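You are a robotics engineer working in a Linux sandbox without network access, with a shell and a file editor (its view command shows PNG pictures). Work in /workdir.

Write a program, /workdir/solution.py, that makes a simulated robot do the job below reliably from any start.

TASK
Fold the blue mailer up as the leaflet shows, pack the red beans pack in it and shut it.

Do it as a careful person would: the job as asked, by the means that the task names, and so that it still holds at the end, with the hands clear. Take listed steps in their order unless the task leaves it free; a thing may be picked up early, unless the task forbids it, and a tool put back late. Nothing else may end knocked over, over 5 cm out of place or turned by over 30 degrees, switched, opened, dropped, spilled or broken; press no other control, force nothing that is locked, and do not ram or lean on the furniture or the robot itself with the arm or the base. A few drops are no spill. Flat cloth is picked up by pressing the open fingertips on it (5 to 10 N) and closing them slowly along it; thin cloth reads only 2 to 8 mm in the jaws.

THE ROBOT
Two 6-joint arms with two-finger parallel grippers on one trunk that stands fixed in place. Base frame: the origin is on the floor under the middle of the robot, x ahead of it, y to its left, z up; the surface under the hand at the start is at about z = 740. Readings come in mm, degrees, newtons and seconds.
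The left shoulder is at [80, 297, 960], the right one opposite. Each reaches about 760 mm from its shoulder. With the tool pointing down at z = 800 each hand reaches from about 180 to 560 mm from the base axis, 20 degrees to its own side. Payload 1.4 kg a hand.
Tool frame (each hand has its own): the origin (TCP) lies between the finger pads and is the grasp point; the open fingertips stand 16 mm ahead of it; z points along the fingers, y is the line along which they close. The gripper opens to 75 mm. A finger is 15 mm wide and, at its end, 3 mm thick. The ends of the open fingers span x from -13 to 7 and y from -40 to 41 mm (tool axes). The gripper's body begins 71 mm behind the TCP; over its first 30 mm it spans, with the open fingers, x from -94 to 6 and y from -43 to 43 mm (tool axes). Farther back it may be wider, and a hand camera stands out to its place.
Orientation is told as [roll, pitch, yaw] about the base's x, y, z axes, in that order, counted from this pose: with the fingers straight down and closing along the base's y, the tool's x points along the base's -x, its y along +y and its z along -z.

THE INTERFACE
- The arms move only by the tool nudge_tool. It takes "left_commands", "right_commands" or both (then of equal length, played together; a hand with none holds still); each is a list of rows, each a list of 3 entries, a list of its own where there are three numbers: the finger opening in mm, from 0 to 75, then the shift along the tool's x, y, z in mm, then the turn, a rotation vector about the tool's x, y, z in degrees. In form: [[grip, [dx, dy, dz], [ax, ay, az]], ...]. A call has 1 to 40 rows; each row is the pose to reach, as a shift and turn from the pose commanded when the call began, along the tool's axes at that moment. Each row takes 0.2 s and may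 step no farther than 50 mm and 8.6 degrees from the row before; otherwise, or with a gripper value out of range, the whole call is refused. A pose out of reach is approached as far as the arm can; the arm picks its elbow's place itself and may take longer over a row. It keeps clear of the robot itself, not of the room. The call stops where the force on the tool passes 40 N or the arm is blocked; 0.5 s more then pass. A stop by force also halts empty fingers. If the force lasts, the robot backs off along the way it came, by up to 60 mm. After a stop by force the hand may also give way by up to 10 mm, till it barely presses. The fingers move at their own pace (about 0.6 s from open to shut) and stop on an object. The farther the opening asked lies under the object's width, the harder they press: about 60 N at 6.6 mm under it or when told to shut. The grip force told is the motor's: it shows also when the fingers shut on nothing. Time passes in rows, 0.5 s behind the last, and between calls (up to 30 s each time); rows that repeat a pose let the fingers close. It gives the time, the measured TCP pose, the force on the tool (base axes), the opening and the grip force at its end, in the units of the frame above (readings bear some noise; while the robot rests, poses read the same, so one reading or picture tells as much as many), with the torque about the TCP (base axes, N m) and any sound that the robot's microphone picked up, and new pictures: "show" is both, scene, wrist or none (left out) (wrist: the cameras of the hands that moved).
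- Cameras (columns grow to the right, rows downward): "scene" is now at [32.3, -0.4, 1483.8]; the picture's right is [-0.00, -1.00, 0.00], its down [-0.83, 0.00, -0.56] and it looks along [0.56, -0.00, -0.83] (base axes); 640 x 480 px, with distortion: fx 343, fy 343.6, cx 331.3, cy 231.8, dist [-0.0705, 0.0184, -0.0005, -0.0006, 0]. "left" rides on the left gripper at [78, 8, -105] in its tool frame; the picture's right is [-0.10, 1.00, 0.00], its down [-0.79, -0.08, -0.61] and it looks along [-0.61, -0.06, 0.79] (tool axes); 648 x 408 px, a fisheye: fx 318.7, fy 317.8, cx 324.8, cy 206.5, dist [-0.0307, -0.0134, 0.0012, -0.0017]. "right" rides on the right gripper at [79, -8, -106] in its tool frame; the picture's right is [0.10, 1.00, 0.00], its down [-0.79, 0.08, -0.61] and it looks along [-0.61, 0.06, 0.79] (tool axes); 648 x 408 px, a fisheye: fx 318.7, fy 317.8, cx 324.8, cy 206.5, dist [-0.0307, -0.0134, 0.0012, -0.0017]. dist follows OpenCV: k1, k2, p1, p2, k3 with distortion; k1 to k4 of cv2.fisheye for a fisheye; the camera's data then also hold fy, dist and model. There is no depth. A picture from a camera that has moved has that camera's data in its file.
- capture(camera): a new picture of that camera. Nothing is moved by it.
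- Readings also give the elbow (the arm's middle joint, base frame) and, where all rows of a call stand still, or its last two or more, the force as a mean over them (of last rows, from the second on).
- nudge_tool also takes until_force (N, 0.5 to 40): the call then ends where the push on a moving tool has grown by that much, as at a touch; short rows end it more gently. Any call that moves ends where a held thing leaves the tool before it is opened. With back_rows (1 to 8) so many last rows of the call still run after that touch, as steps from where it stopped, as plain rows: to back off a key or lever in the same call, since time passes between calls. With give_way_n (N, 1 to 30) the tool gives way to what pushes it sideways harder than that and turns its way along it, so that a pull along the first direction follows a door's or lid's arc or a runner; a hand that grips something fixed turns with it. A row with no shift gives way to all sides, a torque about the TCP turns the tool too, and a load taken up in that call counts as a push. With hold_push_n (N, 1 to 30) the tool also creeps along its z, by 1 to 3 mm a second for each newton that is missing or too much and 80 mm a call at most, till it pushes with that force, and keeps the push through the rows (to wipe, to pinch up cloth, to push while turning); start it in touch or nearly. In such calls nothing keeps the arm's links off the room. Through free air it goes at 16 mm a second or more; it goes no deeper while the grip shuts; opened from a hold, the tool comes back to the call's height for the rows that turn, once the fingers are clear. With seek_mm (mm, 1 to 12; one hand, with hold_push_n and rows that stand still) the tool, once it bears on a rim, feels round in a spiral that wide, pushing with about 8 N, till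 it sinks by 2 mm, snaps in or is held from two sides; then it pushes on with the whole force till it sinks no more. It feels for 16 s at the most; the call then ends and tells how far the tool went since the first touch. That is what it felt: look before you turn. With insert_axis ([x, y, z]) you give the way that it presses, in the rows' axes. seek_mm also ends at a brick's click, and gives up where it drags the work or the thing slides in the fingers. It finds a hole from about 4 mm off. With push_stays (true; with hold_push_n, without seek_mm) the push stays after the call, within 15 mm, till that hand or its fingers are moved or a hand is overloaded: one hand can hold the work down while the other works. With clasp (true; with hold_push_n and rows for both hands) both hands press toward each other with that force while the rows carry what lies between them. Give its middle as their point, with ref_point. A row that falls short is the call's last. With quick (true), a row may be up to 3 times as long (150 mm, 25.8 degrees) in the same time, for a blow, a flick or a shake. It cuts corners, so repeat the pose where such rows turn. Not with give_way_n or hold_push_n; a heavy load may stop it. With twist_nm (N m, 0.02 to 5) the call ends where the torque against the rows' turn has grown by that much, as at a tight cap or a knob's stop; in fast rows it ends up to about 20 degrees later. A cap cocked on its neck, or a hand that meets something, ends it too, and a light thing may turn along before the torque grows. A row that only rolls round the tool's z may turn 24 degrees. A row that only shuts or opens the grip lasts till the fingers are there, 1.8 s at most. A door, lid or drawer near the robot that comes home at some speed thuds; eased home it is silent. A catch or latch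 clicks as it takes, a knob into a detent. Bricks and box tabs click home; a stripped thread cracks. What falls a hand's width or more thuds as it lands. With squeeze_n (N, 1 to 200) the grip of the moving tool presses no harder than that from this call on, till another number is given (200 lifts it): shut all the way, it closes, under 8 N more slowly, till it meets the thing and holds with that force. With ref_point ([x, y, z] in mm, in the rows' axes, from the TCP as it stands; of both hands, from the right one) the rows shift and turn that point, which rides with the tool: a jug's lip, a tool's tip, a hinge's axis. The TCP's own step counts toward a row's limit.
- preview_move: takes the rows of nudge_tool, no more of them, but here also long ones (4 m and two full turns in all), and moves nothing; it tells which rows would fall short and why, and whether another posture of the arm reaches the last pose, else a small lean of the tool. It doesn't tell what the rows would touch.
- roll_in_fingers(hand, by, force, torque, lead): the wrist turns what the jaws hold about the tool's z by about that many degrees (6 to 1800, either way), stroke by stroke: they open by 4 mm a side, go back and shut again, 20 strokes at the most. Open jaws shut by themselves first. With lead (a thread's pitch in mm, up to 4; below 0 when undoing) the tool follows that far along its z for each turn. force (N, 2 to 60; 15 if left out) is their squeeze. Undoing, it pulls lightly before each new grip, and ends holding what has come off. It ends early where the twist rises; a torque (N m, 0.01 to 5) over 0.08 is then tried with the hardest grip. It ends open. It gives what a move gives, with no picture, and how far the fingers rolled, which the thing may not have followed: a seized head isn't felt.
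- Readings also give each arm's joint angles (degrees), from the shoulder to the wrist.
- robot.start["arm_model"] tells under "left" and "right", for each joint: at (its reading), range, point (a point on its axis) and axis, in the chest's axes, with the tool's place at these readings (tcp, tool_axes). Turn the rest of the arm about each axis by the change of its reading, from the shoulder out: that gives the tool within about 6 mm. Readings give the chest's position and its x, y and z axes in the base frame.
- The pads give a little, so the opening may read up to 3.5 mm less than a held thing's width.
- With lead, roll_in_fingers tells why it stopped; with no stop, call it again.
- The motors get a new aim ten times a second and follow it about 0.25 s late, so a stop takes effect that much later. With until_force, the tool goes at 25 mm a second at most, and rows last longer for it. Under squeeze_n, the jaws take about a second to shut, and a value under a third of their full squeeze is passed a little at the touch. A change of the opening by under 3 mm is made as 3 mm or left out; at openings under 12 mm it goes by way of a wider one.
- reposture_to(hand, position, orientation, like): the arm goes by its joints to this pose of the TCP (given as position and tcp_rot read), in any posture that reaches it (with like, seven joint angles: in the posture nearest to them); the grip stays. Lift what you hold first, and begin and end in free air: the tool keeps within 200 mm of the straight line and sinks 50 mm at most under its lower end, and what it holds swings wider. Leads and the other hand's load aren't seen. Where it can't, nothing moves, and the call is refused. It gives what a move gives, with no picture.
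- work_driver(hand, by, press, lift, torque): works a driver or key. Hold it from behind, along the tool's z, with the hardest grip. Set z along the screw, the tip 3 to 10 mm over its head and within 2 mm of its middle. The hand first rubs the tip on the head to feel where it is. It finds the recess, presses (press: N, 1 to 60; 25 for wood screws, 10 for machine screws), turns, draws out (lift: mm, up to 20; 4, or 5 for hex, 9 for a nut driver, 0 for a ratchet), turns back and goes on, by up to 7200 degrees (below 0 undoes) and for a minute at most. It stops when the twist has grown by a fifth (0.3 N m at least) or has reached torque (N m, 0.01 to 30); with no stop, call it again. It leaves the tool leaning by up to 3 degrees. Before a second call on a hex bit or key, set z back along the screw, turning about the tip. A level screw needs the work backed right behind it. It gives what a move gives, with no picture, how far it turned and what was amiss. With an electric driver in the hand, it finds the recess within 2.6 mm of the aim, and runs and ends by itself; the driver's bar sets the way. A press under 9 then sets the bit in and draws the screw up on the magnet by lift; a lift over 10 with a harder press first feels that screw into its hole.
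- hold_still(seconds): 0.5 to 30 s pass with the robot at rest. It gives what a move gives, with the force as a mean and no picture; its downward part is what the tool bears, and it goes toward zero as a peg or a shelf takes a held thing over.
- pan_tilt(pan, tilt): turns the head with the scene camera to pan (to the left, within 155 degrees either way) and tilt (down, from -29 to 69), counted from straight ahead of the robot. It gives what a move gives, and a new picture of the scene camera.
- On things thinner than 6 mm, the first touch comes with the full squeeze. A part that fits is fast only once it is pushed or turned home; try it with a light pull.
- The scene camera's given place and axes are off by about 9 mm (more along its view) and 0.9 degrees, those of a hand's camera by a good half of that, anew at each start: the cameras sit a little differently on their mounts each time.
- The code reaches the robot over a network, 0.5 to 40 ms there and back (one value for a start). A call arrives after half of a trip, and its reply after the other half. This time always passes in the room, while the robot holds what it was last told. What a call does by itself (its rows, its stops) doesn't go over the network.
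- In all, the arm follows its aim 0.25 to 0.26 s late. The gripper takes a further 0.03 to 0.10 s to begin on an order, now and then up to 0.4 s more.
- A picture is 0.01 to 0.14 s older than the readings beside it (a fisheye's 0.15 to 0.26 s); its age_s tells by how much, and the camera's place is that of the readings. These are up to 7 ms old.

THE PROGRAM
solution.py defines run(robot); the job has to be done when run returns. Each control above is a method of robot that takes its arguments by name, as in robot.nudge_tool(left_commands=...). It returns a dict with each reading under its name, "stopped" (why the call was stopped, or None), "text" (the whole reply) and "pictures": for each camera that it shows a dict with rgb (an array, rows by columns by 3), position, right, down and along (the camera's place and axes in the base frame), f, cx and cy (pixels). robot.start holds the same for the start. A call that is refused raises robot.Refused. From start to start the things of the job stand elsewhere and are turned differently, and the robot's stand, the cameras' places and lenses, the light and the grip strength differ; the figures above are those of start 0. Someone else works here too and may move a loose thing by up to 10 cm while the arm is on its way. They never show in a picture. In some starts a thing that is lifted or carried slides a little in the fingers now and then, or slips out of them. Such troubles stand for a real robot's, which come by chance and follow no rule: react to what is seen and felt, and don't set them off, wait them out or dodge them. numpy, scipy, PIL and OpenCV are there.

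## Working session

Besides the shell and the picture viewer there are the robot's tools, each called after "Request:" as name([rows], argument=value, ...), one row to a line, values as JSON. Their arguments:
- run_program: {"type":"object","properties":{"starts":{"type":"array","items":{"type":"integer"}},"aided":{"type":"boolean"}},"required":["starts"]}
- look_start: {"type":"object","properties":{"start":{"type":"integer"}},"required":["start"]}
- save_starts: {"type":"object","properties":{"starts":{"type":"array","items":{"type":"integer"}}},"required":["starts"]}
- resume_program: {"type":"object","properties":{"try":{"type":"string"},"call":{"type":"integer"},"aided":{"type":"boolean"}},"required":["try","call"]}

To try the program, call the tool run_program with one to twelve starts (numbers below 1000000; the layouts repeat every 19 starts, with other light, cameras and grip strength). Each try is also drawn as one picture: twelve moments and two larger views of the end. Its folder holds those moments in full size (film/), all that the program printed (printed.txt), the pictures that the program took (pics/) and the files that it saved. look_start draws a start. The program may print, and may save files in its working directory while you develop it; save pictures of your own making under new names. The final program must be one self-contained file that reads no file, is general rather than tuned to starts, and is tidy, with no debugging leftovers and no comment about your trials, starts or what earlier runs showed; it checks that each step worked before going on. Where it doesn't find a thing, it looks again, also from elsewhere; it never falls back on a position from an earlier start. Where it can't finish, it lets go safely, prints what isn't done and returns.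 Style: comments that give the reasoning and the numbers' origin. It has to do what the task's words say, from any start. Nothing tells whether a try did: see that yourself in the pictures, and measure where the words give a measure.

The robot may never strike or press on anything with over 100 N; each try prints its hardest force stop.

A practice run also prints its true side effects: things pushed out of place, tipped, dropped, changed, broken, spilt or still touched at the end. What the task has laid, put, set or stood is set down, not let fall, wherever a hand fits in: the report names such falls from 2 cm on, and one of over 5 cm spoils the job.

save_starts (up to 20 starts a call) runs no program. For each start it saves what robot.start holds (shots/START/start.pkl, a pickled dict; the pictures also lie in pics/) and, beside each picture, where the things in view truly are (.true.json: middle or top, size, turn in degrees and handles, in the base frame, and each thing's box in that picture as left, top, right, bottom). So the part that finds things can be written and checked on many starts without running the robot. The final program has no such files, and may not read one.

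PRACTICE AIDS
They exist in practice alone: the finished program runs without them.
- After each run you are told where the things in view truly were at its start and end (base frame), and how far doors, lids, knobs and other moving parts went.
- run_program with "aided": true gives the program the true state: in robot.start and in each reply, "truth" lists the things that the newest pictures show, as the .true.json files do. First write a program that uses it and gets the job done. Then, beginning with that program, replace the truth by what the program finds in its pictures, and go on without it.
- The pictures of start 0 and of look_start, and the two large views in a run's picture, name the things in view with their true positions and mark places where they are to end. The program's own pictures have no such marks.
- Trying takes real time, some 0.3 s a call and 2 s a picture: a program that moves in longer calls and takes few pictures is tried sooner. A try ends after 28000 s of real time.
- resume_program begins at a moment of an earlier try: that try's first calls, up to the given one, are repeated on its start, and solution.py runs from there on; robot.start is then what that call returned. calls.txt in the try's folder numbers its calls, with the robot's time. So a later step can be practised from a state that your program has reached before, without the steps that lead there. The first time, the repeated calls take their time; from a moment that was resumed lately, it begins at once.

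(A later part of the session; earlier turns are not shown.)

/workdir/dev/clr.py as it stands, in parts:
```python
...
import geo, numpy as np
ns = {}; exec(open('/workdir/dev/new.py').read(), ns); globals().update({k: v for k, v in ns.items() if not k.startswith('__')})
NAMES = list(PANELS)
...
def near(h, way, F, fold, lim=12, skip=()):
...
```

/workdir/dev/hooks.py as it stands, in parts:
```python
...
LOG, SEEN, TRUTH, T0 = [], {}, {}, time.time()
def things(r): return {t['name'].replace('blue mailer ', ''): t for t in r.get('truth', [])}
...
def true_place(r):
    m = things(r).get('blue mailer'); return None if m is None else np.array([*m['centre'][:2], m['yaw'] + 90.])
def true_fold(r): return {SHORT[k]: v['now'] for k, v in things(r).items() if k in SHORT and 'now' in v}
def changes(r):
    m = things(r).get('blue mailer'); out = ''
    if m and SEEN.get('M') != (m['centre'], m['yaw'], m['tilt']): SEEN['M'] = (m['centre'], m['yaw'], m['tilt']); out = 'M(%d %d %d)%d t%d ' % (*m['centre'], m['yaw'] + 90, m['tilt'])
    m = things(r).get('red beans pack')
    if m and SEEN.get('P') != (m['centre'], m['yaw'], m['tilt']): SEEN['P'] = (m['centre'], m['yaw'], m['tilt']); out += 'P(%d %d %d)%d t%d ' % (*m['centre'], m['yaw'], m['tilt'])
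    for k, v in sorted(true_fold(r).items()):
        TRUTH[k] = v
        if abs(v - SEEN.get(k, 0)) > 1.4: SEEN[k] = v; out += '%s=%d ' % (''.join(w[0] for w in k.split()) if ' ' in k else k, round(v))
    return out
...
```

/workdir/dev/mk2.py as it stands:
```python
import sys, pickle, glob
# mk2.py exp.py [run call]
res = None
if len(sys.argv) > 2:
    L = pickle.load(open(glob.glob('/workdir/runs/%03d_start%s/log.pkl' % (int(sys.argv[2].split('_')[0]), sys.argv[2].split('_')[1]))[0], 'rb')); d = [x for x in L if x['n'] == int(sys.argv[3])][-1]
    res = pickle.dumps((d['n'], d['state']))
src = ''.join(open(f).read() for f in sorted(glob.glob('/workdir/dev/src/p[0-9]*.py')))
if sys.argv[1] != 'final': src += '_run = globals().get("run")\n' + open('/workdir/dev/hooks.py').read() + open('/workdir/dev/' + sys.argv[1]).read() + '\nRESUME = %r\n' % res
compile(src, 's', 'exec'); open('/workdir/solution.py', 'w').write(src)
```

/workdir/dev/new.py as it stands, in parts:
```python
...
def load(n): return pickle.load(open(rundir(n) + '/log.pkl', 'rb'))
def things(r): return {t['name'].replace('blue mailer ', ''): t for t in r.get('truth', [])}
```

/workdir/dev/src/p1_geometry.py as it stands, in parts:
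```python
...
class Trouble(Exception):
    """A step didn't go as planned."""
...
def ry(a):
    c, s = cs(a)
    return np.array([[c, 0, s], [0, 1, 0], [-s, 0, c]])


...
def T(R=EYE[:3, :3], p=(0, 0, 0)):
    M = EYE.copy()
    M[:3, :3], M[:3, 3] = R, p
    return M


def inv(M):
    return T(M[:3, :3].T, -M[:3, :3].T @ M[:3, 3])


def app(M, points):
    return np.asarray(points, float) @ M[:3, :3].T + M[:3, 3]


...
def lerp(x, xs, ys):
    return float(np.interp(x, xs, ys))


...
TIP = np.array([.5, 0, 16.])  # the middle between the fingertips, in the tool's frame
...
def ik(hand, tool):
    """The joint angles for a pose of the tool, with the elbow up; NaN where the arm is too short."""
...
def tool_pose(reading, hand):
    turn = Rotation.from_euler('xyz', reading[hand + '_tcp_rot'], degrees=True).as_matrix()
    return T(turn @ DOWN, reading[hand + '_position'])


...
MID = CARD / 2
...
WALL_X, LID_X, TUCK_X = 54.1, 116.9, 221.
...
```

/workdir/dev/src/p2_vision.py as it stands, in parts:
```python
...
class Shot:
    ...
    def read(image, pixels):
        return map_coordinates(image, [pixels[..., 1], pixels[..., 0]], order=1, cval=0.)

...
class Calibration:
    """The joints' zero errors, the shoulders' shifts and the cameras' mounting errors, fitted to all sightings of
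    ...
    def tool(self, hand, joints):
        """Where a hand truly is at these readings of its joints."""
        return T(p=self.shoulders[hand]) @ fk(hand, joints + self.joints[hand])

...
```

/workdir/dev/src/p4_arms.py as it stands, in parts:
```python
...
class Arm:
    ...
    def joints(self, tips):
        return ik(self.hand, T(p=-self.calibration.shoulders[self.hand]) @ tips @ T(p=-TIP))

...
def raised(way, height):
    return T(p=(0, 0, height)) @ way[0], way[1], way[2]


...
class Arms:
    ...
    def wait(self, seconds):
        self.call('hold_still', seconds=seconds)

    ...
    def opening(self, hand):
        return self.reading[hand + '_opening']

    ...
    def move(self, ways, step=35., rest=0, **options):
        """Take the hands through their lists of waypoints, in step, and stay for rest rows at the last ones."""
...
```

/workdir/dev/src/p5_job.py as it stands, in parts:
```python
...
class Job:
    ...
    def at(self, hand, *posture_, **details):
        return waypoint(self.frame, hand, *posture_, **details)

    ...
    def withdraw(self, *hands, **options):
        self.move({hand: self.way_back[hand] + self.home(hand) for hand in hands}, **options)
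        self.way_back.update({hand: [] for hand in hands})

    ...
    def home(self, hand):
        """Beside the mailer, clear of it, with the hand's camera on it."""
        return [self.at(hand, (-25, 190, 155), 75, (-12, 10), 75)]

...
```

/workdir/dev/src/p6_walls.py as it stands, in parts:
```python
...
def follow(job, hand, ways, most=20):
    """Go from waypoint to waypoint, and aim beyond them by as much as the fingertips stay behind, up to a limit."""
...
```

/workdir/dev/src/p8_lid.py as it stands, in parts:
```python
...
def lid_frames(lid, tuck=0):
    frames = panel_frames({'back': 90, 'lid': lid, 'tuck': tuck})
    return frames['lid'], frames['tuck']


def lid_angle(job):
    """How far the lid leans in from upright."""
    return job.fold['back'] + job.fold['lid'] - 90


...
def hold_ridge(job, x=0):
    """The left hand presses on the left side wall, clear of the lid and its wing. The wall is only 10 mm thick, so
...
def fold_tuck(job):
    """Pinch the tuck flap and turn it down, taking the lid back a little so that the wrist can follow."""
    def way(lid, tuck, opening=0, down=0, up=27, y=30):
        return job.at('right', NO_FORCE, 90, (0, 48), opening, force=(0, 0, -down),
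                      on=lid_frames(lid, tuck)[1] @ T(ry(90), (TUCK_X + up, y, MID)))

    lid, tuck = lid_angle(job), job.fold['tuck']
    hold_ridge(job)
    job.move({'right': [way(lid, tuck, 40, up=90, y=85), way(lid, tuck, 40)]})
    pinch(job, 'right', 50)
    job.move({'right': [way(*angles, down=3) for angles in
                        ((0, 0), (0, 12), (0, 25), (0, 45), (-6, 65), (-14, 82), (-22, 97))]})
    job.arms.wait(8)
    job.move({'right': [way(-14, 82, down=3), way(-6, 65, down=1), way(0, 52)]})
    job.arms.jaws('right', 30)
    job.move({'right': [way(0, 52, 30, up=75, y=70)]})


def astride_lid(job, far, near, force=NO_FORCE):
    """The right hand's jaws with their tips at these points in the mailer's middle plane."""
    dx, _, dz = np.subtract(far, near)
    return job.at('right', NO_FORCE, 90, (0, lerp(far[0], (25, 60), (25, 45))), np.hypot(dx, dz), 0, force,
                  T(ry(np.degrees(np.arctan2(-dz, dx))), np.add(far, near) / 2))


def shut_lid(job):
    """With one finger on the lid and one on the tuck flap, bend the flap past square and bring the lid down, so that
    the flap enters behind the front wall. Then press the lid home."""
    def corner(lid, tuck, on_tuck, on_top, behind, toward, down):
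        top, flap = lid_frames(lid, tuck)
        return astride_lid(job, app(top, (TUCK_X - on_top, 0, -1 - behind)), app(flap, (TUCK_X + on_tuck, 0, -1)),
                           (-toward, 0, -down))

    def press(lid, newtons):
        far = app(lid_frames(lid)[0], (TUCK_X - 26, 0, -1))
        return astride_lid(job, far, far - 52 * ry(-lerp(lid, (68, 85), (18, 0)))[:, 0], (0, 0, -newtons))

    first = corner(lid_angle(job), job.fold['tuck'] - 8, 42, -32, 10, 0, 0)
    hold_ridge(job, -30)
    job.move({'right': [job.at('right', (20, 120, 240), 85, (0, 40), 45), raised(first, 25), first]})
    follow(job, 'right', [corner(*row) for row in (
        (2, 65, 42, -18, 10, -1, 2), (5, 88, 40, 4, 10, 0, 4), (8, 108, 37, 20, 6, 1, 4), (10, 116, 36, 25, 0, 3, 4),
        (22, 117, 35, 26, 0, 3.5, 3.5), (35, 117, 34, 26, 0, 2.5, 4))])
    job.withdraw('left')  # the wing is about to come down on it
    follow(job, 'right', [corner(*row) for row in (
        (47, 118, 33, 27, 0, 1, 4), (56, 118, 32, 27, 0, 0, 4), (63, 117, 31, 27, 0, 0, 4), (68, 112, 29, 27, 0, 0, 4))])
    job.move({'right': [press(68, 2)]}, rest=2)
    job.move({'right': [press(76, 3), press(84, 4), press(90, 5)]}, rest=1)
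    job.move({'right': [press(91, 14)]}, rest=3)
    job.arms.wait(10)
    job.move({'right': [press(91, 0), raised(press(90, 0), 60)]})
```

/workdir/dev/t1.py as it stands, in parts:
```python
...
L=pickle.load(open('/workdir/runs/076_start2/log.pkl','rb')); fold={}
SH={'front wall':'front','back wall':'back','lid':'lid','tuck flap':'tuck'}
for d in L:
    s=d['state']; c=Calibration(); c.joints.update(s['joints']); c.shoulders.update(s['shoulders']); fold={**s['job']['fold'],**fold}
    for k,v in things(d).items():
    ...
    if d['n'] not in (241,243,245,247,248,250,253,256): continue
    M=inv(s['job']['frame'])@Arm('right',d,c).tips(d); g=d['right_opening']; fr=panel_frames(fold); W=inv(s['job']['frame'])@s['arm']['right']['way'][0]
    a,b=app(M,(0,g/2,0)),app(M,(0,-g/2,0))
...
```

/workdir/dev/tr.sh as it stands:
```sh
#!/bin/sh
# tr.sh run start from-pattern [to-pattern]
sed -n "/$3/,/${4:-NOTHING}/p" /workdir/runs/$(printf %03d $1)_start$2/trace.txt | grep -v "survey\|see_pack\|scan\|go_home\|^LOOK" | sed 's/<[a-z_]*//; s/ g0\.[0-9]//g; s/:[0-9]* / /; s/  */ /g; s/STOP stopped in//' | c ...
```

View /workdir/runs/077_start2/film.png

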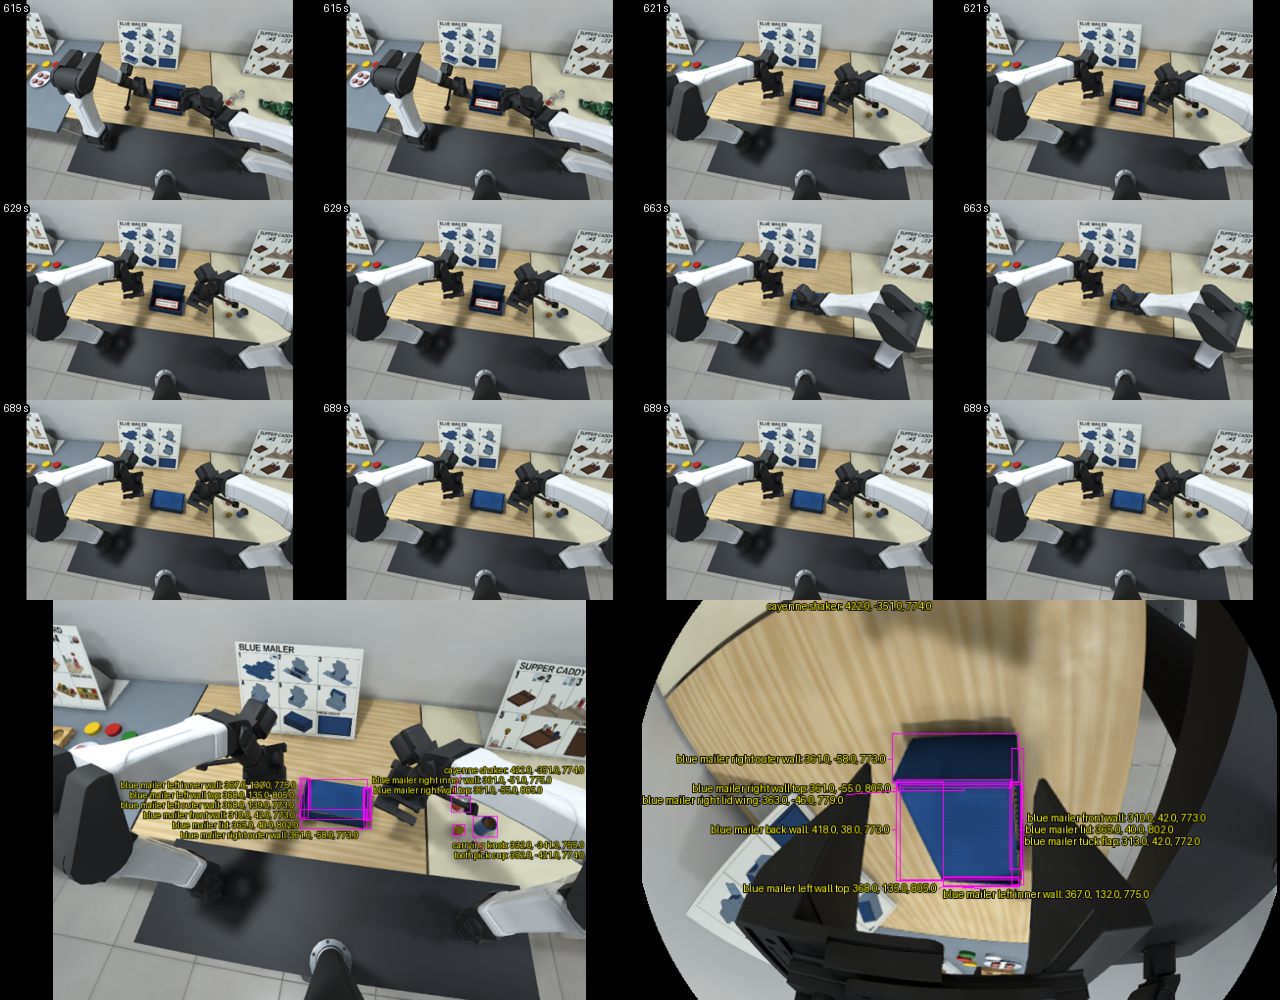

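```bash
cd /workdir/dev && cat new.py && cat > felt.py <<'EOF'
exec(open('/workdir/dev/new.py').read())
import sys, pickle
for run in sys.argv[1:]:
    L = pickle.load(open('/workdir/runs/%s/log.pkl' % run, 'rb'))
    for d in L:
        if 'shut_lid' not in d['tag'] or 'right' not in d['moved']: continue
        s = d['state']; c = Calibration(); c.joints.update(s['joints']); c.shoulders.update(s['shoulders'])
        tips = c.tool('right', ik('right', tool_pose(d, 'right'))) @ T(p=TIP)
        P = inv(s['job']['frame']) @ tips; w = d['right_opening']
        a, b = sorted((app(P, (0, k * w / 2, 0)) for k in (-1, 1)), key=lambda p: p[0]); near, far = a, b
        hinge = np.array([WALL_X, 0, MID + LID_X - WALL_X])
        def polar(p, o, off=2.4):
            v = p - o; r = np.hypot(v[0], v[2]); return np.degrees(np.arctan2(-v[0], v[2]) + np.arcsin(off / r)) , r
        lid, r = polar(far, hinge)
        crease = hinge + (TUCK_X - LID_X) * ry(-lid)[:, 2]
        t, r2 = polar(near, crease); t = (t - lid) % 360
        tr = {x['name'].replace('blue mailer ', ''): x.get('now') for x in d['truth']}
        print(d['n'], 'felt lid %.0f tuck %.0f on_top %.0f on_tuck %.0f w %.1f' % (lid, t, TUCK_X - LID_X - r, r2, w), '| true', tr.get('lid'), tr.get('back wall'), tr.get('tuck flap'), 'y', far[1].round(), near[1].round())
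EOF
python3 felt.py 076_start2 077_start2
```

```text
import sys, json, pickle, glob, time, os
from PIL import Image
for f in sorted(glob.glob('/workdir/dev/src/p[0-9]*.py')): exec(compile(open(f).read(), f, 'exec'))
np.set_printoptions(suppress=True, precision=1, linewidth=200)
def sheet(ims, cols, out='/workdir/dev/v.png', labels=None):
    h = max(i.shape[0] for i in ims); w = max(i.shape[1] for i in ims); n = (len(ims) + cols - 1) // cols
    W = np.zeros((h * n, w * cols, 3), np.uint8)
    for i, im in enumerate(ims):
        im = np.ascontiguousarray(im).astype(np.uint8).copy()
        if labels is not None: cv2.putText(im, str(labels[i]), (3, 14), 0, .5, (255, 0, 255), 1, cv2.LINE_AA)
        W[h * (i // cols):h * (i // cols) + im.shape[0], w * (i % cols):w * (i % cols) + im.shape[1]] = im
    Image.fromarray(W).save(out)
def rundir(n): return glob.glob('/workdir/runs/%03d_*' % n)[0]
def load(n): return pickle.load(open(rundir(n) + '/log.pkl', 'rb'))
def things(r): return {t['name'].replace('blue mailer ', ''): t for t in r.get('truth', [])}
237 felt lid -5 tuck 55 on_top -33 on_tuck 48 w 41.0 | true -0.2 89.4 52.6 y -1.0 -0.0
238 felt lid -1 tuck 77 on_top -13 on_tuck 48 w 49.0 | true 8.2 90.6 64.6 y -4.0 -4.0
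239 felt lid -1 tuck 72 on_top -17 on_tuck 50 w 49.0 | true 5.3 90.6 64.6 y -2.0 -2.0
240 felt lid -2 tuck 75 on_top -16 on_tuck 49 w 49.0 | true 5.3 90.7 64.6 y 0.0 0.0
241 felt lid -2 tuck 95 on_top 4 on_tuck 51 w 53.1 | true 7.4 90.7 87.9 y -1.0 -0.0
242 felt lid -1 tuck 107 on_top 15 on_tuck 45 w 46.2 | true 5.6 90.7 107.0 y 0.0 1.0
243 felt lid -0 tuck 111 on_top 18 on_tuck 46 w 46.2 | true 7.2 90.7 113.0 y 0.0 1.0
244 felt lid 2 tuck 111 on_top 20 on_tuck 46 w 46.1 | true 3.1 90.7 113.1 y -0.0 0.0
245 felt lid 6 tuck 119 on_top 21 on_tuck 35 w 34.9 | true 4.7 90.6 120.6 y 0.0 1.0
246 felt lid 7 tuck 121 on_top 24 on_tuck 36 w 35.3 | true 6.0 90.7 123.6 y 1.0 2.0
247 felt lid 8 tuck 121 on_top 23 on_tuck 36 w 35.3 | true 6.6 90.7 123.6 y 1.0 2.0
248 felt lid 21 tuck 119 on_top 24 on_tuck 35 w 35.5 | true 17.9 91.2 122.9 y 2.0 3.0
249 felt lid 32 tuck 119 on_top 23 on_tuck 36 w 35.8 | true 28.4 91.2 123.8 y 2.0 3.0
250 felt lid 34 tuck 118 on_top 23 on_tuck 35 w 35.8 | true 30.3 91.2 122.7 y 2.0 2.0
251 felt lid 44 tuck 115 on_top 22 on_tuck 34 w 35.8 | true 41.4 91.2 121.2 y 1.0 2.0
252 felt lid 45 tuck 118 on_top 25 on_tuck 35 w 35.8 | true 43.4 91.2 122.0 y -0.0 1.0
253 felt lid 53 tuck 119 on_top 24 on_tuck 34 w 34.3 | true 52.4 91.2 122.6 y -0.0 1.0
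254 felt lid 56 tuck 116 on_top 24 on_tuck 32 w 34.4 | true 53.8 91.2 121.7 y -0.0 1.0
255 felt lid 61 tuck 116 on_top 24 on_tuck 32 w 34.2 | true 60.3 91.2 120.5 y -1.0 0.0
256 felt lid 64 tuck 116 on_top 25 on_tuck 32 w 34.4 | true 62.6 91.2 120.5 y -1.0 1.0
257 felt lid 65 tuck 117 on_top 26 on_tuck 31 w 34.3 | true 64.1 91.2 120.5 y -1.0 1.0
258 felt lid 65 tuck 81 on_top 30 on_tuck 35 w 52.4 | true 64.3 91.2 120.4 y -0.0 0.0
259 felt lid 70 tuck 68 on_top 37 on_tuck 22 w 52.2 | true 67.4 91.2 120.2 y 3.0 4.0
260 felt lid 75 tuck 57 on_top 37 on_tuck 19 w 52.2 | true 71.0 91.1 103.2 y 2.0 2.0
262 felt lid 53 tuck 45 on_top 9 on_tuck 44 w 52.2 | true 71.2 91.2 103.2 y -3.0 -3.0
237 felt lid -4 tuck 55 on_top -33 on_tuck 49 w 41.0 | true -0.1 89.4 52.9 y -1.0 -1.0
238 felt lid -6 tuck 81 on_top -15 on_tuck 47 w 49.0 | true 7.5 90.8 60.6 y -5.0 -4.0
239 felt lid -3 tuck 76 on_top -18 on_tuck 49 w 49.0 | true 6.7 90.8 60.6 y -2.0 -2.0
240 felt lid 4 tuck 91 on_top 6 on_tuck 49 w 52.0 | true 14.1 91.2 81.4 y -2.0 -1.0
241 felt lid 3 tuck 93 on_top 8 on_tuck 49 w 52.0 | true 14.3 91.2 82.8 y -3.0 -2.0
242 felt lid 2 tuck 94 on_top 8 on_tuck 49 w 52.0 | true 13.6 91.2 82.7 y -3.0 -2.0
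243 felt lid 8 tuck 96 on_top 15 on_tuck 42 w 46.1 | true 14.4 91.2 91.9 y -1.0 -1.0
244 felt lid 7 tuck 102 on_top 20 on_tuck 42 w 46.2 | true 15.0 91.2 99.1 y -2.0 -1.0
245 felt lid 7 tuck 102 on_top 21 on_tuck 42 w 46.2 | true 15.0 91.2 100.0 y -1.0 -0.0
246 felt lid 19 tuck 101 on_top 24 on_tuck 29 w 37.5 | true 17.1 91.2 103.1 y 1.0 1.0
247 felt lid 18 tuck 105 on_top 25 on_tuck 30 w 37.6 | true 17.4 91.2 104.0 y -1.0 -1.0
248 felt lid 18 tuck 105 on_top 25 on_tuck 30 w 37.6 | true 17.4 91.2 104.0 y -1.0 -1.0
249 felt lid 30 tuck 107 on_top 25 on_tuck 28 w 35.2 | true 27.9 91.2 110.2 y 1.0 1.0
250 felt lid 30 tuck 108 on_top 25 on_tuck 28 w 35.3 | true 28.1 91.2 110.2 y 1.0 0.0
251 felt lid 29 tuck 110 on_top 26 on_tuck 29 w 35.3 | true 28.1 91.2 110.2 y -0.0 -1.0
252 felt lid 41 tuck 110 on_top 26 on_tuck 28 w 35.3 | true 40.5 91.2 110.3 y -0.0 -1.0
253 felt lid 41 tuck 110 on_top 26 on_tuck 28 w 35.3 | true 40.5 91.2 110.2 y -0.0 -1.0
254 felt lid 41 tuck 109 on_top 26 on_tuck 28 w 35.3 | true 40.5 91.2 110.2 y -0.0 -1.0
256 felt lid 56 tuck 102 on_top 23 on_tuck 27 w 35.6 | true 55.0 91.2 109.0 y 1.0 0.0
257 felt lid 54 tuck 107 on_top 25 on_tuck 28 w 35.3 | true 53.2 91.2 108.9 y -1.0 -2.0
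258 felt lid 52 tuck 112 on_top 27 on_tuck 29 w 35.1 | true 52.8 91.2 108.6 y -1.0 -2.0
259 felt lid 57 tuck 123 on_top 32 on_tuck 33 w 35.1 | true 61.3 91.1 106.8 y -3.0 -4.0
260 felt lid 56 tuck 121 on_top 30 on_tuck 32 w 34.9 | true 60.5 91.1 105.9 y -3.0 -4.0
261 felt lid 56 tuck 121 on_top 30 on_tuck 32 w 34.8 | true 59.9 91.1 105.9 y -3.0 -4.0
262 felt lid 62 tuck 121 on_top 31 on_tuck 32 w 35.0 | true 65.3 91.1 105.0 y -3.0 -4.0
263 felt lid 63 tuck 120 on_top 30 on_tuck 32 w 35.0 | true 65.8 91.1 104.9 y -2.0 -3.0
264 felt lid 65 tuck 119 on_top 30 on_tuck 30 w 34.9 | true 67.8 91.1 104.3 y -2.0 -3.0
265 felt lid 69 tuck 116 on_top 30 on_tuck 29 w 34.9 | true 71.2 91.1 103.1 y -2.0 -3.0
266 felt lid 70 tuck 74 on_top 30 on_tuck 32 w 52.2 | true 72.7 91.2 102.5 y -2.0 -2.0
267 felt lid 92 tuck 359 on_top 31 on_tuck 22 w 52.2 | true 91.4 91.1 88.2 y -3.0 -3.0
268 felt lid 93 tuck 355 on_top 30 on_tuck 23 w 52.2 | true 91.4 91.1 88.2 y -4.0 -4.0
270 felt lid 51 tuck 45 on_top 6 on_tuck 46 w 52.2 | true 91.5 91.0 88.1 y -1.0 -0.0
```

```bash
cd /workdir/dev && python3 - <<'EOF'
s = open('src/p8_lid.py').read()
old = s[s.index("def shut_lid(job):"):]
new = '''def feel_lid(job):
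    """With the right hand's fingertips on the lid and the tuck flap: the lid's angle, and how far from the crease
    between the two they bear on the flap and on the lid."""
    pose, width = inv(job.frame) @ job.arms.tips('right'), job.arms.opening('right')
    near, far = sorted(app(pose, [(0, k * width / 2, 0) for k in (-1, 1)]), key=lambda p: p[0])
    x, _, z = far - app(lid_frames(0)[0], (LID_X, 0, MID))
    lid = np.degrees(np.arctan2(-x, z))
    on_tuck = np.linalg.norm((near - app(lid_frames(lid)[0], (TUCK_X, 0, MID)))[::2])
    return lid, np.clip(on_tuck, 22, 38), np.clip(TUCK_X - LID_X - np.hypot(x, z), 18, 32)


def shut_lid(job):
    """With one finger on the lid and one on the tuck flap, bend the flap past square and bring the lid down, so that
    the flap enters behind the front wall (it clears that from 105 degrees on). Then press the lid home."""
    def corner(lid, tuck, on_tuck, on_top, push=0, behind=0, effort=1):
        top, flap = lid_frames(lid, tuck)
        force = effort * lerp(tuck, (55, 80), (0, 4)) * np.array([lerp(lid, (8, 18), (.3, 0)), 0, -1]) + push * top[:3, 2]
        return astride_lid(job, app(top, (TUCK_X - on_top, 0, -1 - behind)), app(flap, (TUCK_X + on_tuck, 0, -1)), force)

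    def press(lid, newtons):
        far = app(lid_frames(lid)[0], (TUCK_X - 26, 0, -1))
        return astride_lid(job, far, far - 52 * ry(-lerp(lid, (68, 85), (18, 0)))[:, 0], (0, 0, -newtons))

    first = corner(lid_angle(job), job.fold['tuck'] - 8, 42, -32, behind=10, effort=0)
    hold_ridge(job, -30)
    job.move({'right': [job.at('right', (20, 120, 240), 85, (0, 40), 45), raised(first, 25), first]})
    follow(job, 'right', [corner(4, 65, 42, -18, behind=10), corner(7, 88, 40, 4, behind=10),
                          corner(9, 108, 38, 20, behind=6), corner(11, 117, 36, 25)], 12)
    push, (lid, *grip) = 1., feel_lid(job)
    for goal in (20, 28, 36, 47, 56, 63, 68):
        for _ in range(3):
            if lid < goal - 4:
                job.move({'right': [corner(goal, 117, *grip, push)]}, step=20, rest=1)
                lid, *felt = feel_lid(job)
                push = np.clip(push + .2 * (goal - lid), -1, 6)  # a degree of lag takes about 0.3 N to make up
                grip = felt if goal <= 36 else grip  # later the mailer is free to slide, which would falsify it
        if goal == 36:
            job.withdraw('left')  # the wing is about to come down on it
            push = min(push, 1.5)
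    if lid < 62:
        raise Trouble("the lid doesn't come down")
    job.move({'right': [press(68, 2)]}, rest=2)
    job.move({'right': [press(76, 3), press(84, 4), press(90, 5)]}, rest=1)
    job.move({'right': [press(91, 14)]}, rest=3)
    job.arms.wait(10)
    job.move({'right': [press(91, 0), raised(press(90, 0), 60)]})


'''
s = s.replace(old, new)
open('src/p8_lid.py', 'w').write(s)
s = open('hooks.py').read()
s = s.replace("m = things(r).get('blue mailer'); return None if m is None else np.array([*m['centre'][:2], m['yaw'] + 90.])",
"m = things(r).get('blue mailer')\n    if m: SEEN['place'] = np.array([*m['centre'][:2], m['yaw'] + 90.])\n    return SEEN.get('place')")
s = s.replace("m = things(r).get('blue mailer'); out = ''", "m = things(r).get('blue mailer'); out = ''; true_place(r)")
open('hooks.py', 'w').write(s)
EOF
python3 mk2.py x2.py 75_2 233
```

```text
(no output)
```

Request:
resume_program(try="075_start2", call=233, aided=true)

```text
start 2: the program ran to its end; ended at 675 s after 22 calls; force stops 0; side effects: none; picture: runs/078_start2/film.png
truly, at the start (base frame, mm): blue mailer middle [304.0, 165.0, 741.0], turned -78.0 degrees; red beans pack middle [460.0, -93.0, 758.0], turned -95.0 degrees; blue mailer inside top [308.0, 166.0, 743.0], turned -78.0 degrees; blue mailer left back ear middle [360.0, 299.0, 741.0], turned to 0.0 degrees (shut 90.0, open 0.0); blue mailer left outer wall middle [276.0, 292.0, 741.0], turned to -0.0 degrees (shut 90.0, open 0.0); blue mailer left wall top middle [268.0, 326.0, 741.0], turned to 0.0 degrees (shut 90.0, open 0.0); blue mailer left lid wing middle [446.0, 309.0, 741.0], turned to 0.0 degrees (shut 90.0, open 0.0); blue mailer left inner wall middle [261.0, 359.0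, 741.0], turned to 0.0 degrees (shut 90.0, open 0.0); toothpick cup middle [352.0, -421.0, 774.0], turned -90.0 degrees; carrying knob middle [332.0, -341.0, 755.0], turned -90.0 degrees; blue mailer back wall middle [388.0, 183.0, 741.0], turned to -0.0 degrees (shut 90.0, open 0.0); cayenne shaker middle [422.0, -351.0, 774.0], turned -90.0 degrees; blue mailer lid middle [469.0, 201.0, 741.0], turned to -0.0 degrees (shut 90.0, open 0.0); blue mailer left front ear middle [196.0, 263.0, 741.0], turned to -0.0 degrees (shut 90.0, open 0.0); salt shaker middle [482.0, -421.0, 774.0], turned -90.0 degrees; blue mailer front wall middle [221.0, 146.0, 741.0], turned to 0.0 degrees (shut 90.0, open 0.0)
truly, at the end (base frame, mm): blue mailer left wall top middle [361.0, 139.0, 805.0], turned to 79.9 degrees (shut 90.0, open 0.0); blue mailer right wall top middle [351.0, -51.0, 805.0], turned to 78.9 degrees (shut 90.0, open 0.0); blue mailer left outer wall middle [361.0, 142.0, 773.0], turned to 89.6 degrees (shut 90.0, open 0.0); blue mailer right outer wall middle [351.0, -55.0, 773.0], turned to 89.7 degrees (shut 90.0, open 0.0); blue mailer left inner wall middle [361.0, 135.0, 775.0], turned to 99.4 degrees (shut 90.0, open 0.0); blue mailer right inner wall middle [351.0, -48.0, 775.0], turned to 100.3 degrees (shut 90.0, open 0.0); blue mailer lid middle [356.0, 44.0, 802.0], turned to 91.5 degrees (shut 90.0, open 0.0); blue mailer front wall middle [302.0, 47.0, 773.0], turned to 89.3 degrees (shut 90.0, open 0.0); blue mailer tuck flap middle [305.0, 46.0, 772.0], turned to 88.1 degrees (shut 90.0, open 0.0); carrying knob middle [332.0, -341.0, 755.0], turned -90.0 degrees; blue mailer back wall middle [409.0, 41.0, 773.0], turned to 91.0 degrees (shut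 90.0, open 0.0); cayenne shaker middle [422.0, -351.0, 774.0], turned -90.0 degrees; toothpick cup middle [352.0, -421.0, 774.0], turned -90.0 degrees; salt shaker middle [482.0, -421.0, 774.0], turned -90.0 degrees; leaflet middle [736.0, 219.0, 873.0], turned -88.0 degrees
truly, parts that move: blue mailer left back ear turns from 90 (shut) to 0 (open) degrees: 0 at the start, 0 to 0 on the way, 0 at the end; blue mailer left outer wall turns from 90 (shut) to 0 (open) degrees: -0 at the start, -0 to 90.3 on the way, 89.6 at the end; blue mailer left wall top turns from 90 (shut) to 0 (open) degrees: 0 at the start, 0 to 81.1 on the way, 79.9 at the end; blue mailer left lid wing turns from 90 (shut) to 0 (open) degrees: 0 at the start, 0 to 90.5 on the way, 90.4 at the end; blue mailer left inner wall turns from 90 (shut) to 0 (open) degrees: 0 at the start, 0 to 99.4 on the way, 99.4 at the end; blue mailer back wall turns from 90 (shut) to 0 (open) degrees: -0 at the start, -0 to 91.2 on the way, 91 at the end; blue mailer lid turns from 90 (shut) to 0 (open) degrees: -0 at the start, -0.2 to 91.5 on the way, 91.5 at the end; blue mailer left front ear turns from 90 (shut) to 0 (open) degrees: -0 at the start, -0 to 89.9 on the way, 89.5 at the end
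real 88
```

```bash
cd /workdir/dev && W=200 ./tr.sh 78 2 "== shut"
```

```text
== shut
235 634 press_down l(-31 90 66) e(-1 -2 -1) F(1 -0 17) | back=89 
236 635 hold_ridge hold | 
237 638 shut_lid r(47 1 200) e(-0 1 0) F(-0 -0 2) g41.0 | 
238 639 follow r(37 4 184) e(4 4 -2) F(4 -2 1) g49.0 | back=91 lid=7 tuck=62 
239 640 follow r(34 1 185) e(4 3 -3) F(2 -1 1) g49.0 | 
240 641 follow r(29 1 166) e(5 4 -2) F(-2 3 3) g52.0 | lid=10 tuck=88 
241 642 follow r(24 1 153) e(3 4 1) F(-3 3 4) g47.1 | lid=13 tuck=103 
242 642 follow r(21 -1 144) e(2 3 -0) F(-5 4 3) g37.2 | lid=11 tuck=117 
243 644 shut_lid r(6 -2 135) e(-4 -2 -2) F(4 -4 4) g37.4 | lid=22 tuck=118 
244 645 shut_lid r(-3 -2 129) e(-4 -2 -1) F(3 -3 3) g37.5 | lid=29 
245 646 shut_lid r(-13 -1 120) e(-4 -1 -2) F(2 -4 3) g37.6 | lid=38 
246 651 withdraw l(-25 190 156) e(-0 0 1) F(2 1 1) g75.0 | 
247 652 shut_lid r(-23 -1 107) e(-5 -1 -3) F(1 -3 2) g37.6 | lid=49 
248 653 shut_lid r(-30 0 93) e(-5 0 -5) F(-1 0 5) g37.7 | lid=60 tuck=116 
249 654 shut_lid r(-33 0 81) e(-3 0 0) F(-2 2 8) g37.1 | M(356 44 741)-3 t0 P(349 46 761)-92 t0 lid=69 
250 656 shut_lid r(-44 4 84) e(-2 4 -4) F(-2 2 1) g52.4 | lid=72 tuck=103 
251 658 shut_lid r(-49 3 64) e(1 3 -3) F(-3 3 4) g52.2 | lid=91 tuck=88 
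252 660 shut_lid r(-50 4 62) e(0 4 -3) F(-1 -0 15) g52.2 | 
253 670 shut_lid hold | 
254 672 shut_lid r(-49 1 126) e(1 1 -1) F(-1 0 -2) g52.4 | 
```

```bash
cd /workdir/dev && python3 mk2.py x2.py
```

```text
(no output)
```

Request:
run_program(starts=[7,9,3,14], aided=true)

```text
start 7: the program ran to its end; ended at 160 s after 58 calls; force stops 1, the hardest at 40 N; side effects: kit box front is still touched; picture: runs/079_start7/film.png
truly, at the start (base frame, mm): blue mailer middle [409.0, 271.0, 741.0], turned -75.0 degrees; red beans pack middle [489.0, -102.0, 758.0], turned 51.0 degrees; blue mailer inside top [413.0, 272.0, 743.0], turned -75.0 degrees; toothpick cup middle [452.0, -371.0, 774.0], turned -90.0 degrees; blue mailer left front ear middle [298.0, 364.0, 741.0], turned to -0.0 degrees (shut 90.0, open 0.0); carrying knob middle [432.0, -291.0, 755.0], turned -90.0 degrees; blue mailer front wall middle [327.0, 249.0, 741.0], turned to 0.0 degrees (shut 90.0, open 0.0); blue mailer left outer wall middle [376.0, 396.0, 741.0], turned to -0.0 degrees (shut 90.0, open 0.0); blue mailer left wall top middle [367.0, 430.0, 741.0], turned to 0.0 degrees (shut 90.0, open 0.0); blue mailer left inner wall middle [358.0, 463.0, 741.0], turned to 0.0 degrees (shut 90.0, open 0.0); cayenne shaker middle [522.0, -301.0, 774.0], turned -90.0 degrees; blue mailer left back ear middle [460.0, 407.0, 741.0], turned to 0.0 degrees (shut 90.0, open 0.0); blue mailer right front ear middle [359.0, 134.0, 741.0], turned to -0.0 degrees (shut 90.0, open 0.0); blue mailer back wall middle [492.0, 293.0, 741.0], turned to -0.0 degrees (shut 90.0, open 0.0); salt shaker middle [582.0, -371.0, 774.0], turned -90.0 degrees; blue mailer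 right outer wall middle [443.0, 145.0, 741.0], turned to -0.0 degrees (shut 90.0, open 0.0)
truly, at the end (base frame, mm): blue mailer middle [330.0, 63.0, 742.0], turned -89.0 degrees; red beans pack middle [504.0, -219.0, 758.0], turned -1.0 degrees; blue mailer inside top [334.0, 63.0, 743.0], turned -89.0 degrees; blue mailer front wall middle [274.0, 62.0, 773.0], turned to 87.3 degrees (shut 90.0, open 0.0); blue mailer left front ear middle [273.0, 181.0, 772.0], turned to 0.0 degrees (shut 90.0, open 0.0); blue mailer left outer wall middle [328.0, 193.0, 742.0], turned to 0.6 degrees (shut 90.0, open 0.0); blue mailer left wall top middle [328.0, 227.0, 742.0], turned to 0.6 degrees (shut 90.0, open 0.0); blue mailer back wall middle [413.0, 64.0, 754.0], turned to 22.8 degrees (shut 90.0, open 0.0); blue mailer right front ear middle [277.0, -57.0, 772.0], turned to 1.1 degrees (shut 90.0, open 0.0); blue mailer left inner wall middle [327.0, 254.0, 763.0], turned to 41.0 degrees (shut 90.0, open 0.0); blue mailer left back ear middle [410.0, 183.0, 753.0], turned to -0.0 degrees (shut 90.0, open 0.0); blue mailer right inner wall middle [333.0, -136.0, 749.0], turned to 11.4 degrees (shut 90.0, open 0.0); blue mailer right wall top middle [332.0, -102.0, 742.0], turned to 0.8 degrees (shut 90.0, open 0.0); blue mailer right outer wall middle [332.0, -67.0, 742.0], turned to 0.7 degrees (shut 90.0, open 0.0); blue mailer right back ear middle [413.0, -55.0, 753.0], turned to 0.4 degrees (shut 90.0, open 0.0); blue mailer lid middle [490.0, 65.0, 786.0], turned to 0.3 degrees (shut 90.0, open 0.0)
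truly, parts that move: blue mailer left front ear turns from 90 (shut) to 0 (open) degrees: -0 at the start, -0 to -0 on the way, 0 at the end; blue mailer front wall turns from 90 (shut) to 0 (open) degrees: 0 at the start, 0 to 87.3 on the way, 87.3 at the end; blue mailer left outer wall turns from 90 (shut) to 0 (open) degrees: -0 at the start, -0 to 9.3 on the way, 0.6 at the end; blue mailer left wall top turns from 90 (shut) to 0 (open) degrees: 0 at the start, 0 to 11.6 on the way, 0.6 at the end; blue mailer left inner wall turns from 90 (shut) to 0 (open) degrees: 0 at the start, 0 to 76.1 on the way, 41 at the end; blue mailer left back ear turns from 90 (shut) to 0 (open) degrees: 0 at the start, -0.9 to 0 on the way, -0 at the end; blue mailer right front ear turns from 90 (shut) to 0 (open) degrees: -0 at the start, -0 to 1.1 on the way, 1.1 at the end; blue mailer back wall turns from 90 (shut) to 0 (open) degrees: -0 at the start, -0 to 55.7 on the way, 22.8 at the end
TROUBLE stopped in row 8 (left hand): the force on the tool passed its limit at 40 N (the readings are from after the stop); the commanded pose is now the measured one
real 234

start 9: the program ran to its end; ended at 678 s after 252 calls; force stops 0; side effects: none; picture: runs/079_start9/film.png
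truly, at the start (base frame, mm): blue mailer middle [250.0, 99.0, 741.0], turned -86.0 degrees; red beans pack middle [463.0, -103.0, 758.0], turned 135.0 degrees; blue mailer inside top [254.0, 99.0, 743.0], turned -86.0 degrees; toothpick cup middle [302.0, -471.0, 774.0], turned -90.0 degrees; carrying knob middle [282.0, -391.0, 755.0], turned -90.0 degrees; cayenne shaker middle [372.0, -401.0, 774.0], turned -90.0 degrees; blue mailer left back ear middle [326.0, 223.0, 741.0], turned to 0.0 degrees (shut 90.0, open 0.0); blue mailer left outer wall middle [241.0, 228.0, 741.0], turned to -0.0 degrees (shut 90.0, open 0.0); blue mailer left wall top middle [239.0, 263.0, 741.0], turned to 0.0 degrees (shut 90.0, open 0.0); blue mailer left inner wall middle [236.0, 297.0, 741.0], turned to 0.0 degrees (shut 90.0, open 0.0); blue mailer left lid wing middle [412.0, 220.0, 741.0], turned to 0.0 degrees (shut 90.0, open 0.0); salt shaker middle [432.0, -471.0, 774.0], turned -90.0 degrees; blue mailer back wall middle [335.0, 104.0, 741.0], turned to -0.0 degrees (shut 90.0, open 0.0); blue mailer left front ear middle [158.0, 211.0, 741.0], turned to -0.0 degrees (shut 90.0, open 0.0); blue mailer lid middle [419.0, 110.0, 741.0], turned to -0.0 degrees (shut 90.0, open 0.0); blue mailer front wall middle [165.0, 93.0, 741.0], turned to 0.0 degrees (shut 90.0, open 0.0)
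truly, at the end (base frame, mm): blue mailer right wall top middle [362.0, -43.0, 805.0], turned to 79.3 degrees (shut 90.0, open 0.0); blue mailer left wall top middle [370.0, 147.0, 805.0], turned to 78.8 degrees (shut 90.0, open 0.0); blue mailer right outer wall middle [362.0, -46.0, 773.0], turned to 89.7 degrees (shut 90.0, open 0.0); blue mailer left outer wall middle [370.0, 151.0, 773.0], turned to 89.7 degrees (shut 90.0, open 0.0); blue mailer right inner wall middle [362.0, -39.0, 775.0], turned to 99.9 degrees (shut 90.0, open 0.0); blue mailer left inner wall middle [370.0, 144.0, 775.0], turned to 100.4 degrees (shut 90.0, open 0.0); blue mailer lid middle [366.0, 52.0, 802.0], turned to 91.5 degrees (shut 90.0, open 0.0); blue mailer front wall middle [312.0, 55.0, 773.0], turned to 89.3 degrees (shut 90.0, open 0.0); blue mailer tuck flap middle [315.0, 54.0, 772.0], turned to 88.1 degrees (shut 90.0, open 0.0); blue mailer back wall middle [419.0, 50.0, 773.0], turned to 91.1 degrees (shut 90.0, open 0.0); carrying knob middle [282.0, -391.0, 755.0], turned -90.0 degrees; cayenne shaker middle [372.0, -401.0, 774.0], turned -90.0 degrees; toothpick cup middle [302.0, -471.0, 774.0], turned -90.0 degrees; leaflet middle [704.0, 194.0, 873.0], turned -88.0 degrees; salt shaker middle [432.0, -471.0, 774.0], turned -90.0 degrees
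truly, parts that move: blue mailer left back ear turns from 90 (shut) to 0 (open) degrees: 0 at the start, -28.6 to 150.1 on the way, 89.5 at the end; blue mailer left outer wall turns from 90 (shut) to 0 (open) degrees: -0 at the start, -0.1 to 90.4 on the way, 89.7 at the end; blue mailer left wall top turns from 90 (shut) to 0 (open) degrees: 0 at the start, 0 to 80.6 on the way, 78.8 at the end; blue mailer left inner wall turns from 90 (shut) to 0 (open) degrees: 0 at the start, 0 to 154.2 on the way, 100.4 at the end; blue mailer left lid wing turns from 90 (shut) to 0 (open) degrees: 0 at the start, -2.4 to 159.2 on the way, 92.9 at the end; blue mailer back wall turns from 90 (shut) to 0 (open) degrees: -0 at the start, -0 to 148.4 on the way, 91.1 at the end; blue mailer left front ear turns from 90 (shut) to 0 (open) degrees: -0 at the start, -16.7 to 157.8 on the way, 89.5 at the end; blue mailer lid turns from 90 (shut) to 0 (open) degrees: -0 at the start, -28.2 to 91.5 on the way, 91.5 at the end
real 1082

start 3: the program ran to its end; ended at 304 s after 108 calls; force stops 0; side effects: none; picture: runs/079_start3/film.png
truly, at the start (base frame, mm): blue mailer middle [418.0, 151.0, 741.0], turned -91.0 degrees; red beans pack middle [624.0, -118.0, 758.0], turned -4.0 degrees; blue mailer inside top [422.0, 151.0, 743.0], turned -91.0 degrees; toothpick cup middle [402.0, -421.0, 774.0], turned -90.0 degrees; blue mailer left front ear middle [336.0, 270.0, 741.0], turned to -0.0 degrees (shut 90.0, open 0.0); blue mailer left outer wall middle [420.0, 281.0, 741.0], turned to -0.0 degrees (shut 90.0, open 0.0); blue mailer left wall top middle [420.0, 316.0, 741.0], turned to 0.0 degrees (shut 90.0, open 0.0); carrying knob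 middle [382.0, -341.0, 755.0], turned -90.0 degrees; blue mailer left inner wall middle [420.0, 350.0, 741.0], turned to 0.0 degrees (shut 90.0, open 0.0); cayenne shaker middle [472.0, -351.0, 774.0], turned -90.0 degrees; blue mailer front wall middle [333.0, 152.0, 741.0], turned to 0.0 degrees (shut 90.0, open 0.0); salt shaker middle [532.0, -421.0, 774.0], turned -90.0 degrees; blue mailer left back ear middle [504.0, 268.0, 741.0], turned to 0.0 degrees (shut 90.0, open 0.0); blue mailer back wall middle [504.0, 150.0, 741.0], turned to -0.0 degrees (shut 90.0, open 0.0); blue mailer left lid wing middle [589.0, 259.0, 741.0], turned to 0.0 degrees (shut 90.0, open 0.0); blue mailer right front ear middle [333.0, 33.0, 741.0], turned to -0.0 degrees (shut 90.0, open 0.0)
truly, at the end (base frame, mm): blue mailer middle [384.0, 52.0, 741.0], turned -93.0 degrees; red beans pack middle [506.0, -220.0, 758.0], turned 0.0 degrees; blue mailer inside top [388.0, 52.0, 743.0], turned -93.0 degrees; blue mailer left inner wall middle [395.0, 242.0, 763.0], turned to 43.8 degrees (shut 90.0, open 0.0); blue mailer right lid wing middle [467.0, -63.0, 851.0], turned to 0.3 degrees (shut 90.0, open 0.0); blue mailer left lid wing middle [460.0, 146.0, 857.0], turned to 61.9 degrees (shut 90.0, open 0.0); blue mailer right front ear middle [315.0, -63.0, 771.0], turned to -4.3 degrees (shut 90.0, open 0.0); blue mailer right inner wall middle [372.0, -146.0, 750.0], turned to 11.6 degrees (shut 90.0, open 0.0); blue mailer left front ear middle [353.0, 148.0, 776.0], turned to 92.5 degrees (shut 90.0, open 0.0); blue mailer right wall top middle [374.0, -113.0, 742.0], turned to 0.8 degrees (shut 90.0, open 0.0); blue mailer left wall top middle [393.0, 217.0, 742.0],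 turned to 0.8 degrees (shut 90.0, open 0.0); blue mailer right outer wall middle [376.0, -78.0, 742.0], turned to 0.7 degrees (shut 90.0, open 0.0); blue mailer left back ear middle [445.0, 165.0, 773.0], turned to 25.1 degrees (shut 90.0, open 0.0); blue mailer left outer wall middle [391.0, 182.0, 742.0], turned to 0.0 degrees (shut 90.0, open 0.0); blue mailer right back ear middle [446.0, -70.0, 768.0], turned to -11.3 degrees (shut 90.0, open 0.0); blue mailer lid middle [474.0, 47.0, 851.0], turned to 4.6 degrees (shut 90.0, open 0.0)
truly, parts that move: blue mailer left front ear turns from 90 (shut) to 0 (open) degrees: -0 at the start, -15.3 to 160.4 on the way, 92.5 at the end; blue mailer left outer wall turns from 90 (shut) to 0 (open) degrees: -0 at the start, -0.1 to 5 on the way, 0 at the end; blue mailer left wall top turns from 90 (shut) to 0 (open) degrees: 0 at the start, 0 to 10 on the way, 0.8 at the end; blue mailer left inner wall turns from 90 (shut) to 0 (open) degrees: 0 at the start, 0 to 82.4 on the way, 43.8 at the end; blue mailer front wall turns from 90 (shut) to 0 (open) degrees: 0 at the start, 0 to 143.6 on the way, 79 at the end; blue mailer left back ear turns from 90 (shut) to 0 (open) degrees: 0 at the start, -26.1 to 25.1 on the way, 25.1 at the end; blue mailer back wall turns from 90 (shut) to 0 (open) degrees: -0 at the start, -0 to 147.2 on the way, 69.5 at the end; blue mailer left lid wing turns from 90 (shut) to 0 (open) degrees: 0 at the start, 0 to 102 on the way, 61.9 at the end
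TROUBLE check ears left
real 459

start 14: the program ran to its end; ended at 663 s after 243 calls; force stops 0; side effects: none; picture: runs/079_start14/film.png
truly, at the start (base frame, mm): blue mailer middle [374.0, 299.0, 741.0], turned -60.0 degrees; red beans pack middle [482.0, -130.0, 758.0], turned 19.0 degrees; blue mailer inside top [378.0, 301.0, 743.0], turned -60.0 degrees; toothpick cup middle [352.0, -371.0, 774.0], turned -90.0 degrees; carrying knob middle [332.0, -291.0, 755.0], turned -90.0 degrees; blue mailer left outer wall middle [310.0, 412.0, 741.0], turned to -0.0 degrees (shut 90.0, open 0.0); blue mailer left wall top middle [292.0, 442.0, 741.0], turned to 0.0 degrees (shut 90.0, open 0.0); cayenne shaker middle [422.0, -301.0, 774.0], turned -90.0 degrees; blue mailer left front ear middle [242.0, 360.0, 741.0], turned to -0.0 degrees (shut 90.0, open 0.0); blue mailer left inner wall middle [275.0, 472.0, 741.0], turned to 0.0 degrees (shut 90.0, open 0.0); blue mailer left back ear middle [388.0, 444.0, 741.0], turned to 0.0 degrees (shut 90.0, open 0.0); salt shaker middle [482.0, -371.0, 774.0], turned -90.0 degrees; blue mailer front wall middle [300.0, 257.0, 741.0], turned to 0.0 degrees (shut 90.0, open 0.0); blue mailer back wall middle [448.0, 342.0, 741.0], turned to -0.0 degrees (shut 90.0, open 0.0); blue mailer left lid wing middle [467.0, 479.0, 741.0], turned to 0.0 degrees (shut 90.0, open 0.0); blue mailer lid middle [521.0, 383.0, 741.0], turned to -0.0 degrees (shut 90.0, open 0.0)
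truly, at the end (base frame, mm): blue mailer right wall top middle [344.0, -57.0, 805.0], turned to 79.3 degrees (shut 90.0, open 0.0); blue mailer left wall top middle [366.0, 132.0, 805.0], turned to 78.6 degrees (shut 90.0, open 0.0); blue mailer right outer wall middle [344.0, -61.0, 773.0], turned to 89.7 degrees (shut 90.0, open 0.0); blue mailer right inner wall middle [345.0, -54.0, 775.0], turned to 100.0 degrees (shut 90.0, open 0.0); blue mailer right lid wing middle [347.0, -48.0, 779.0], turned to 92.3 degrees (shut 90.0, open 0.0); blue mailer left outer wall middle [366.0, 135.0, 773.0], turned to 89.7 degrees (shut 90.0, open 0.0); blue mailer left lid wing middle [366.0, 123.0, 779.0], turned to 90.3 degrees (shut 90.0, open 0.0); blue mailer left inner wall middle [366.0, 128.0, 775.0], turned to 100.6 degrees (shut 90.0, open 0.0); carrying knob middle [324.0, -300.0, 755.0], turned -68.0 degrees; blue mailer lid middle [356.0, 37.0, 802.0], turned to 91.5 degrees (shut 90.0, open 0.0); blue mailer front wall middle [301.0, 43.0, 773.0], turned to 89.3 degrees (shut 90.0, open 0.0); blue mailer tuck flap middle [304.0, 43.0, 772.0], turned to 88.1 degrees (shut 90.0, open 0.0); cayenne shaker middle [422.0, -301.0, 774.0], turned -90.0 degrees; blue mailer back wall middle [408.0, 31.0, 773.0], turned to 91.0 degrees (shut 90.0, open 0.0); toothpick cup middle [352.0, -371.0, 774.0], turned -90.0 degrees; salt shaker middle [482.0, -371.0, 774.0], turned -90.0 degrees
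truly, parts that move: blue mailer left outer wall turns from 90 (shut) to 0 (open) degrees: -0 at the start, -0.1 to 90.4 on the way, 89.7 at the end; blue mailer left wall top turns from 90 (shut) to 0 (open) degrees: 0 at the start, 0 to 80.3 on the way, 78.6 at the end; blue mailer left front ear turns from 90 (shut) to 0 (open) degrees: -0 at the start, -14.6 to 158.1 on the way, 89.5 at the end; blue mailer left inner wall turns from 90 (shut) to 0 (open) degrees: 0 at the start, 0 to 154.2 on the way, 100.6 at the end; blue mailer left back ear turns from 90 (shut) to 0 (open) degrees: 0 at the start, -23.4 to 154.7 on the way, 89.5 at the end; blue mailer front wall turns from 90 (shut) to 0 (open) degrees: 0 at the start, 0 to 143.4 on the way, 89.3 at the end; blue mailer back wall turns from 90 (shut) to 0 (open) degrees: -0 at the start, -0 to 146.3 on the way, 91 at the end; blue mailer left lid wing turns from 90 (shut) to 0 (open) degrees: 0 at the start, -0.7 to 154.9 on the way, 90.3 at the end
real 1064
```

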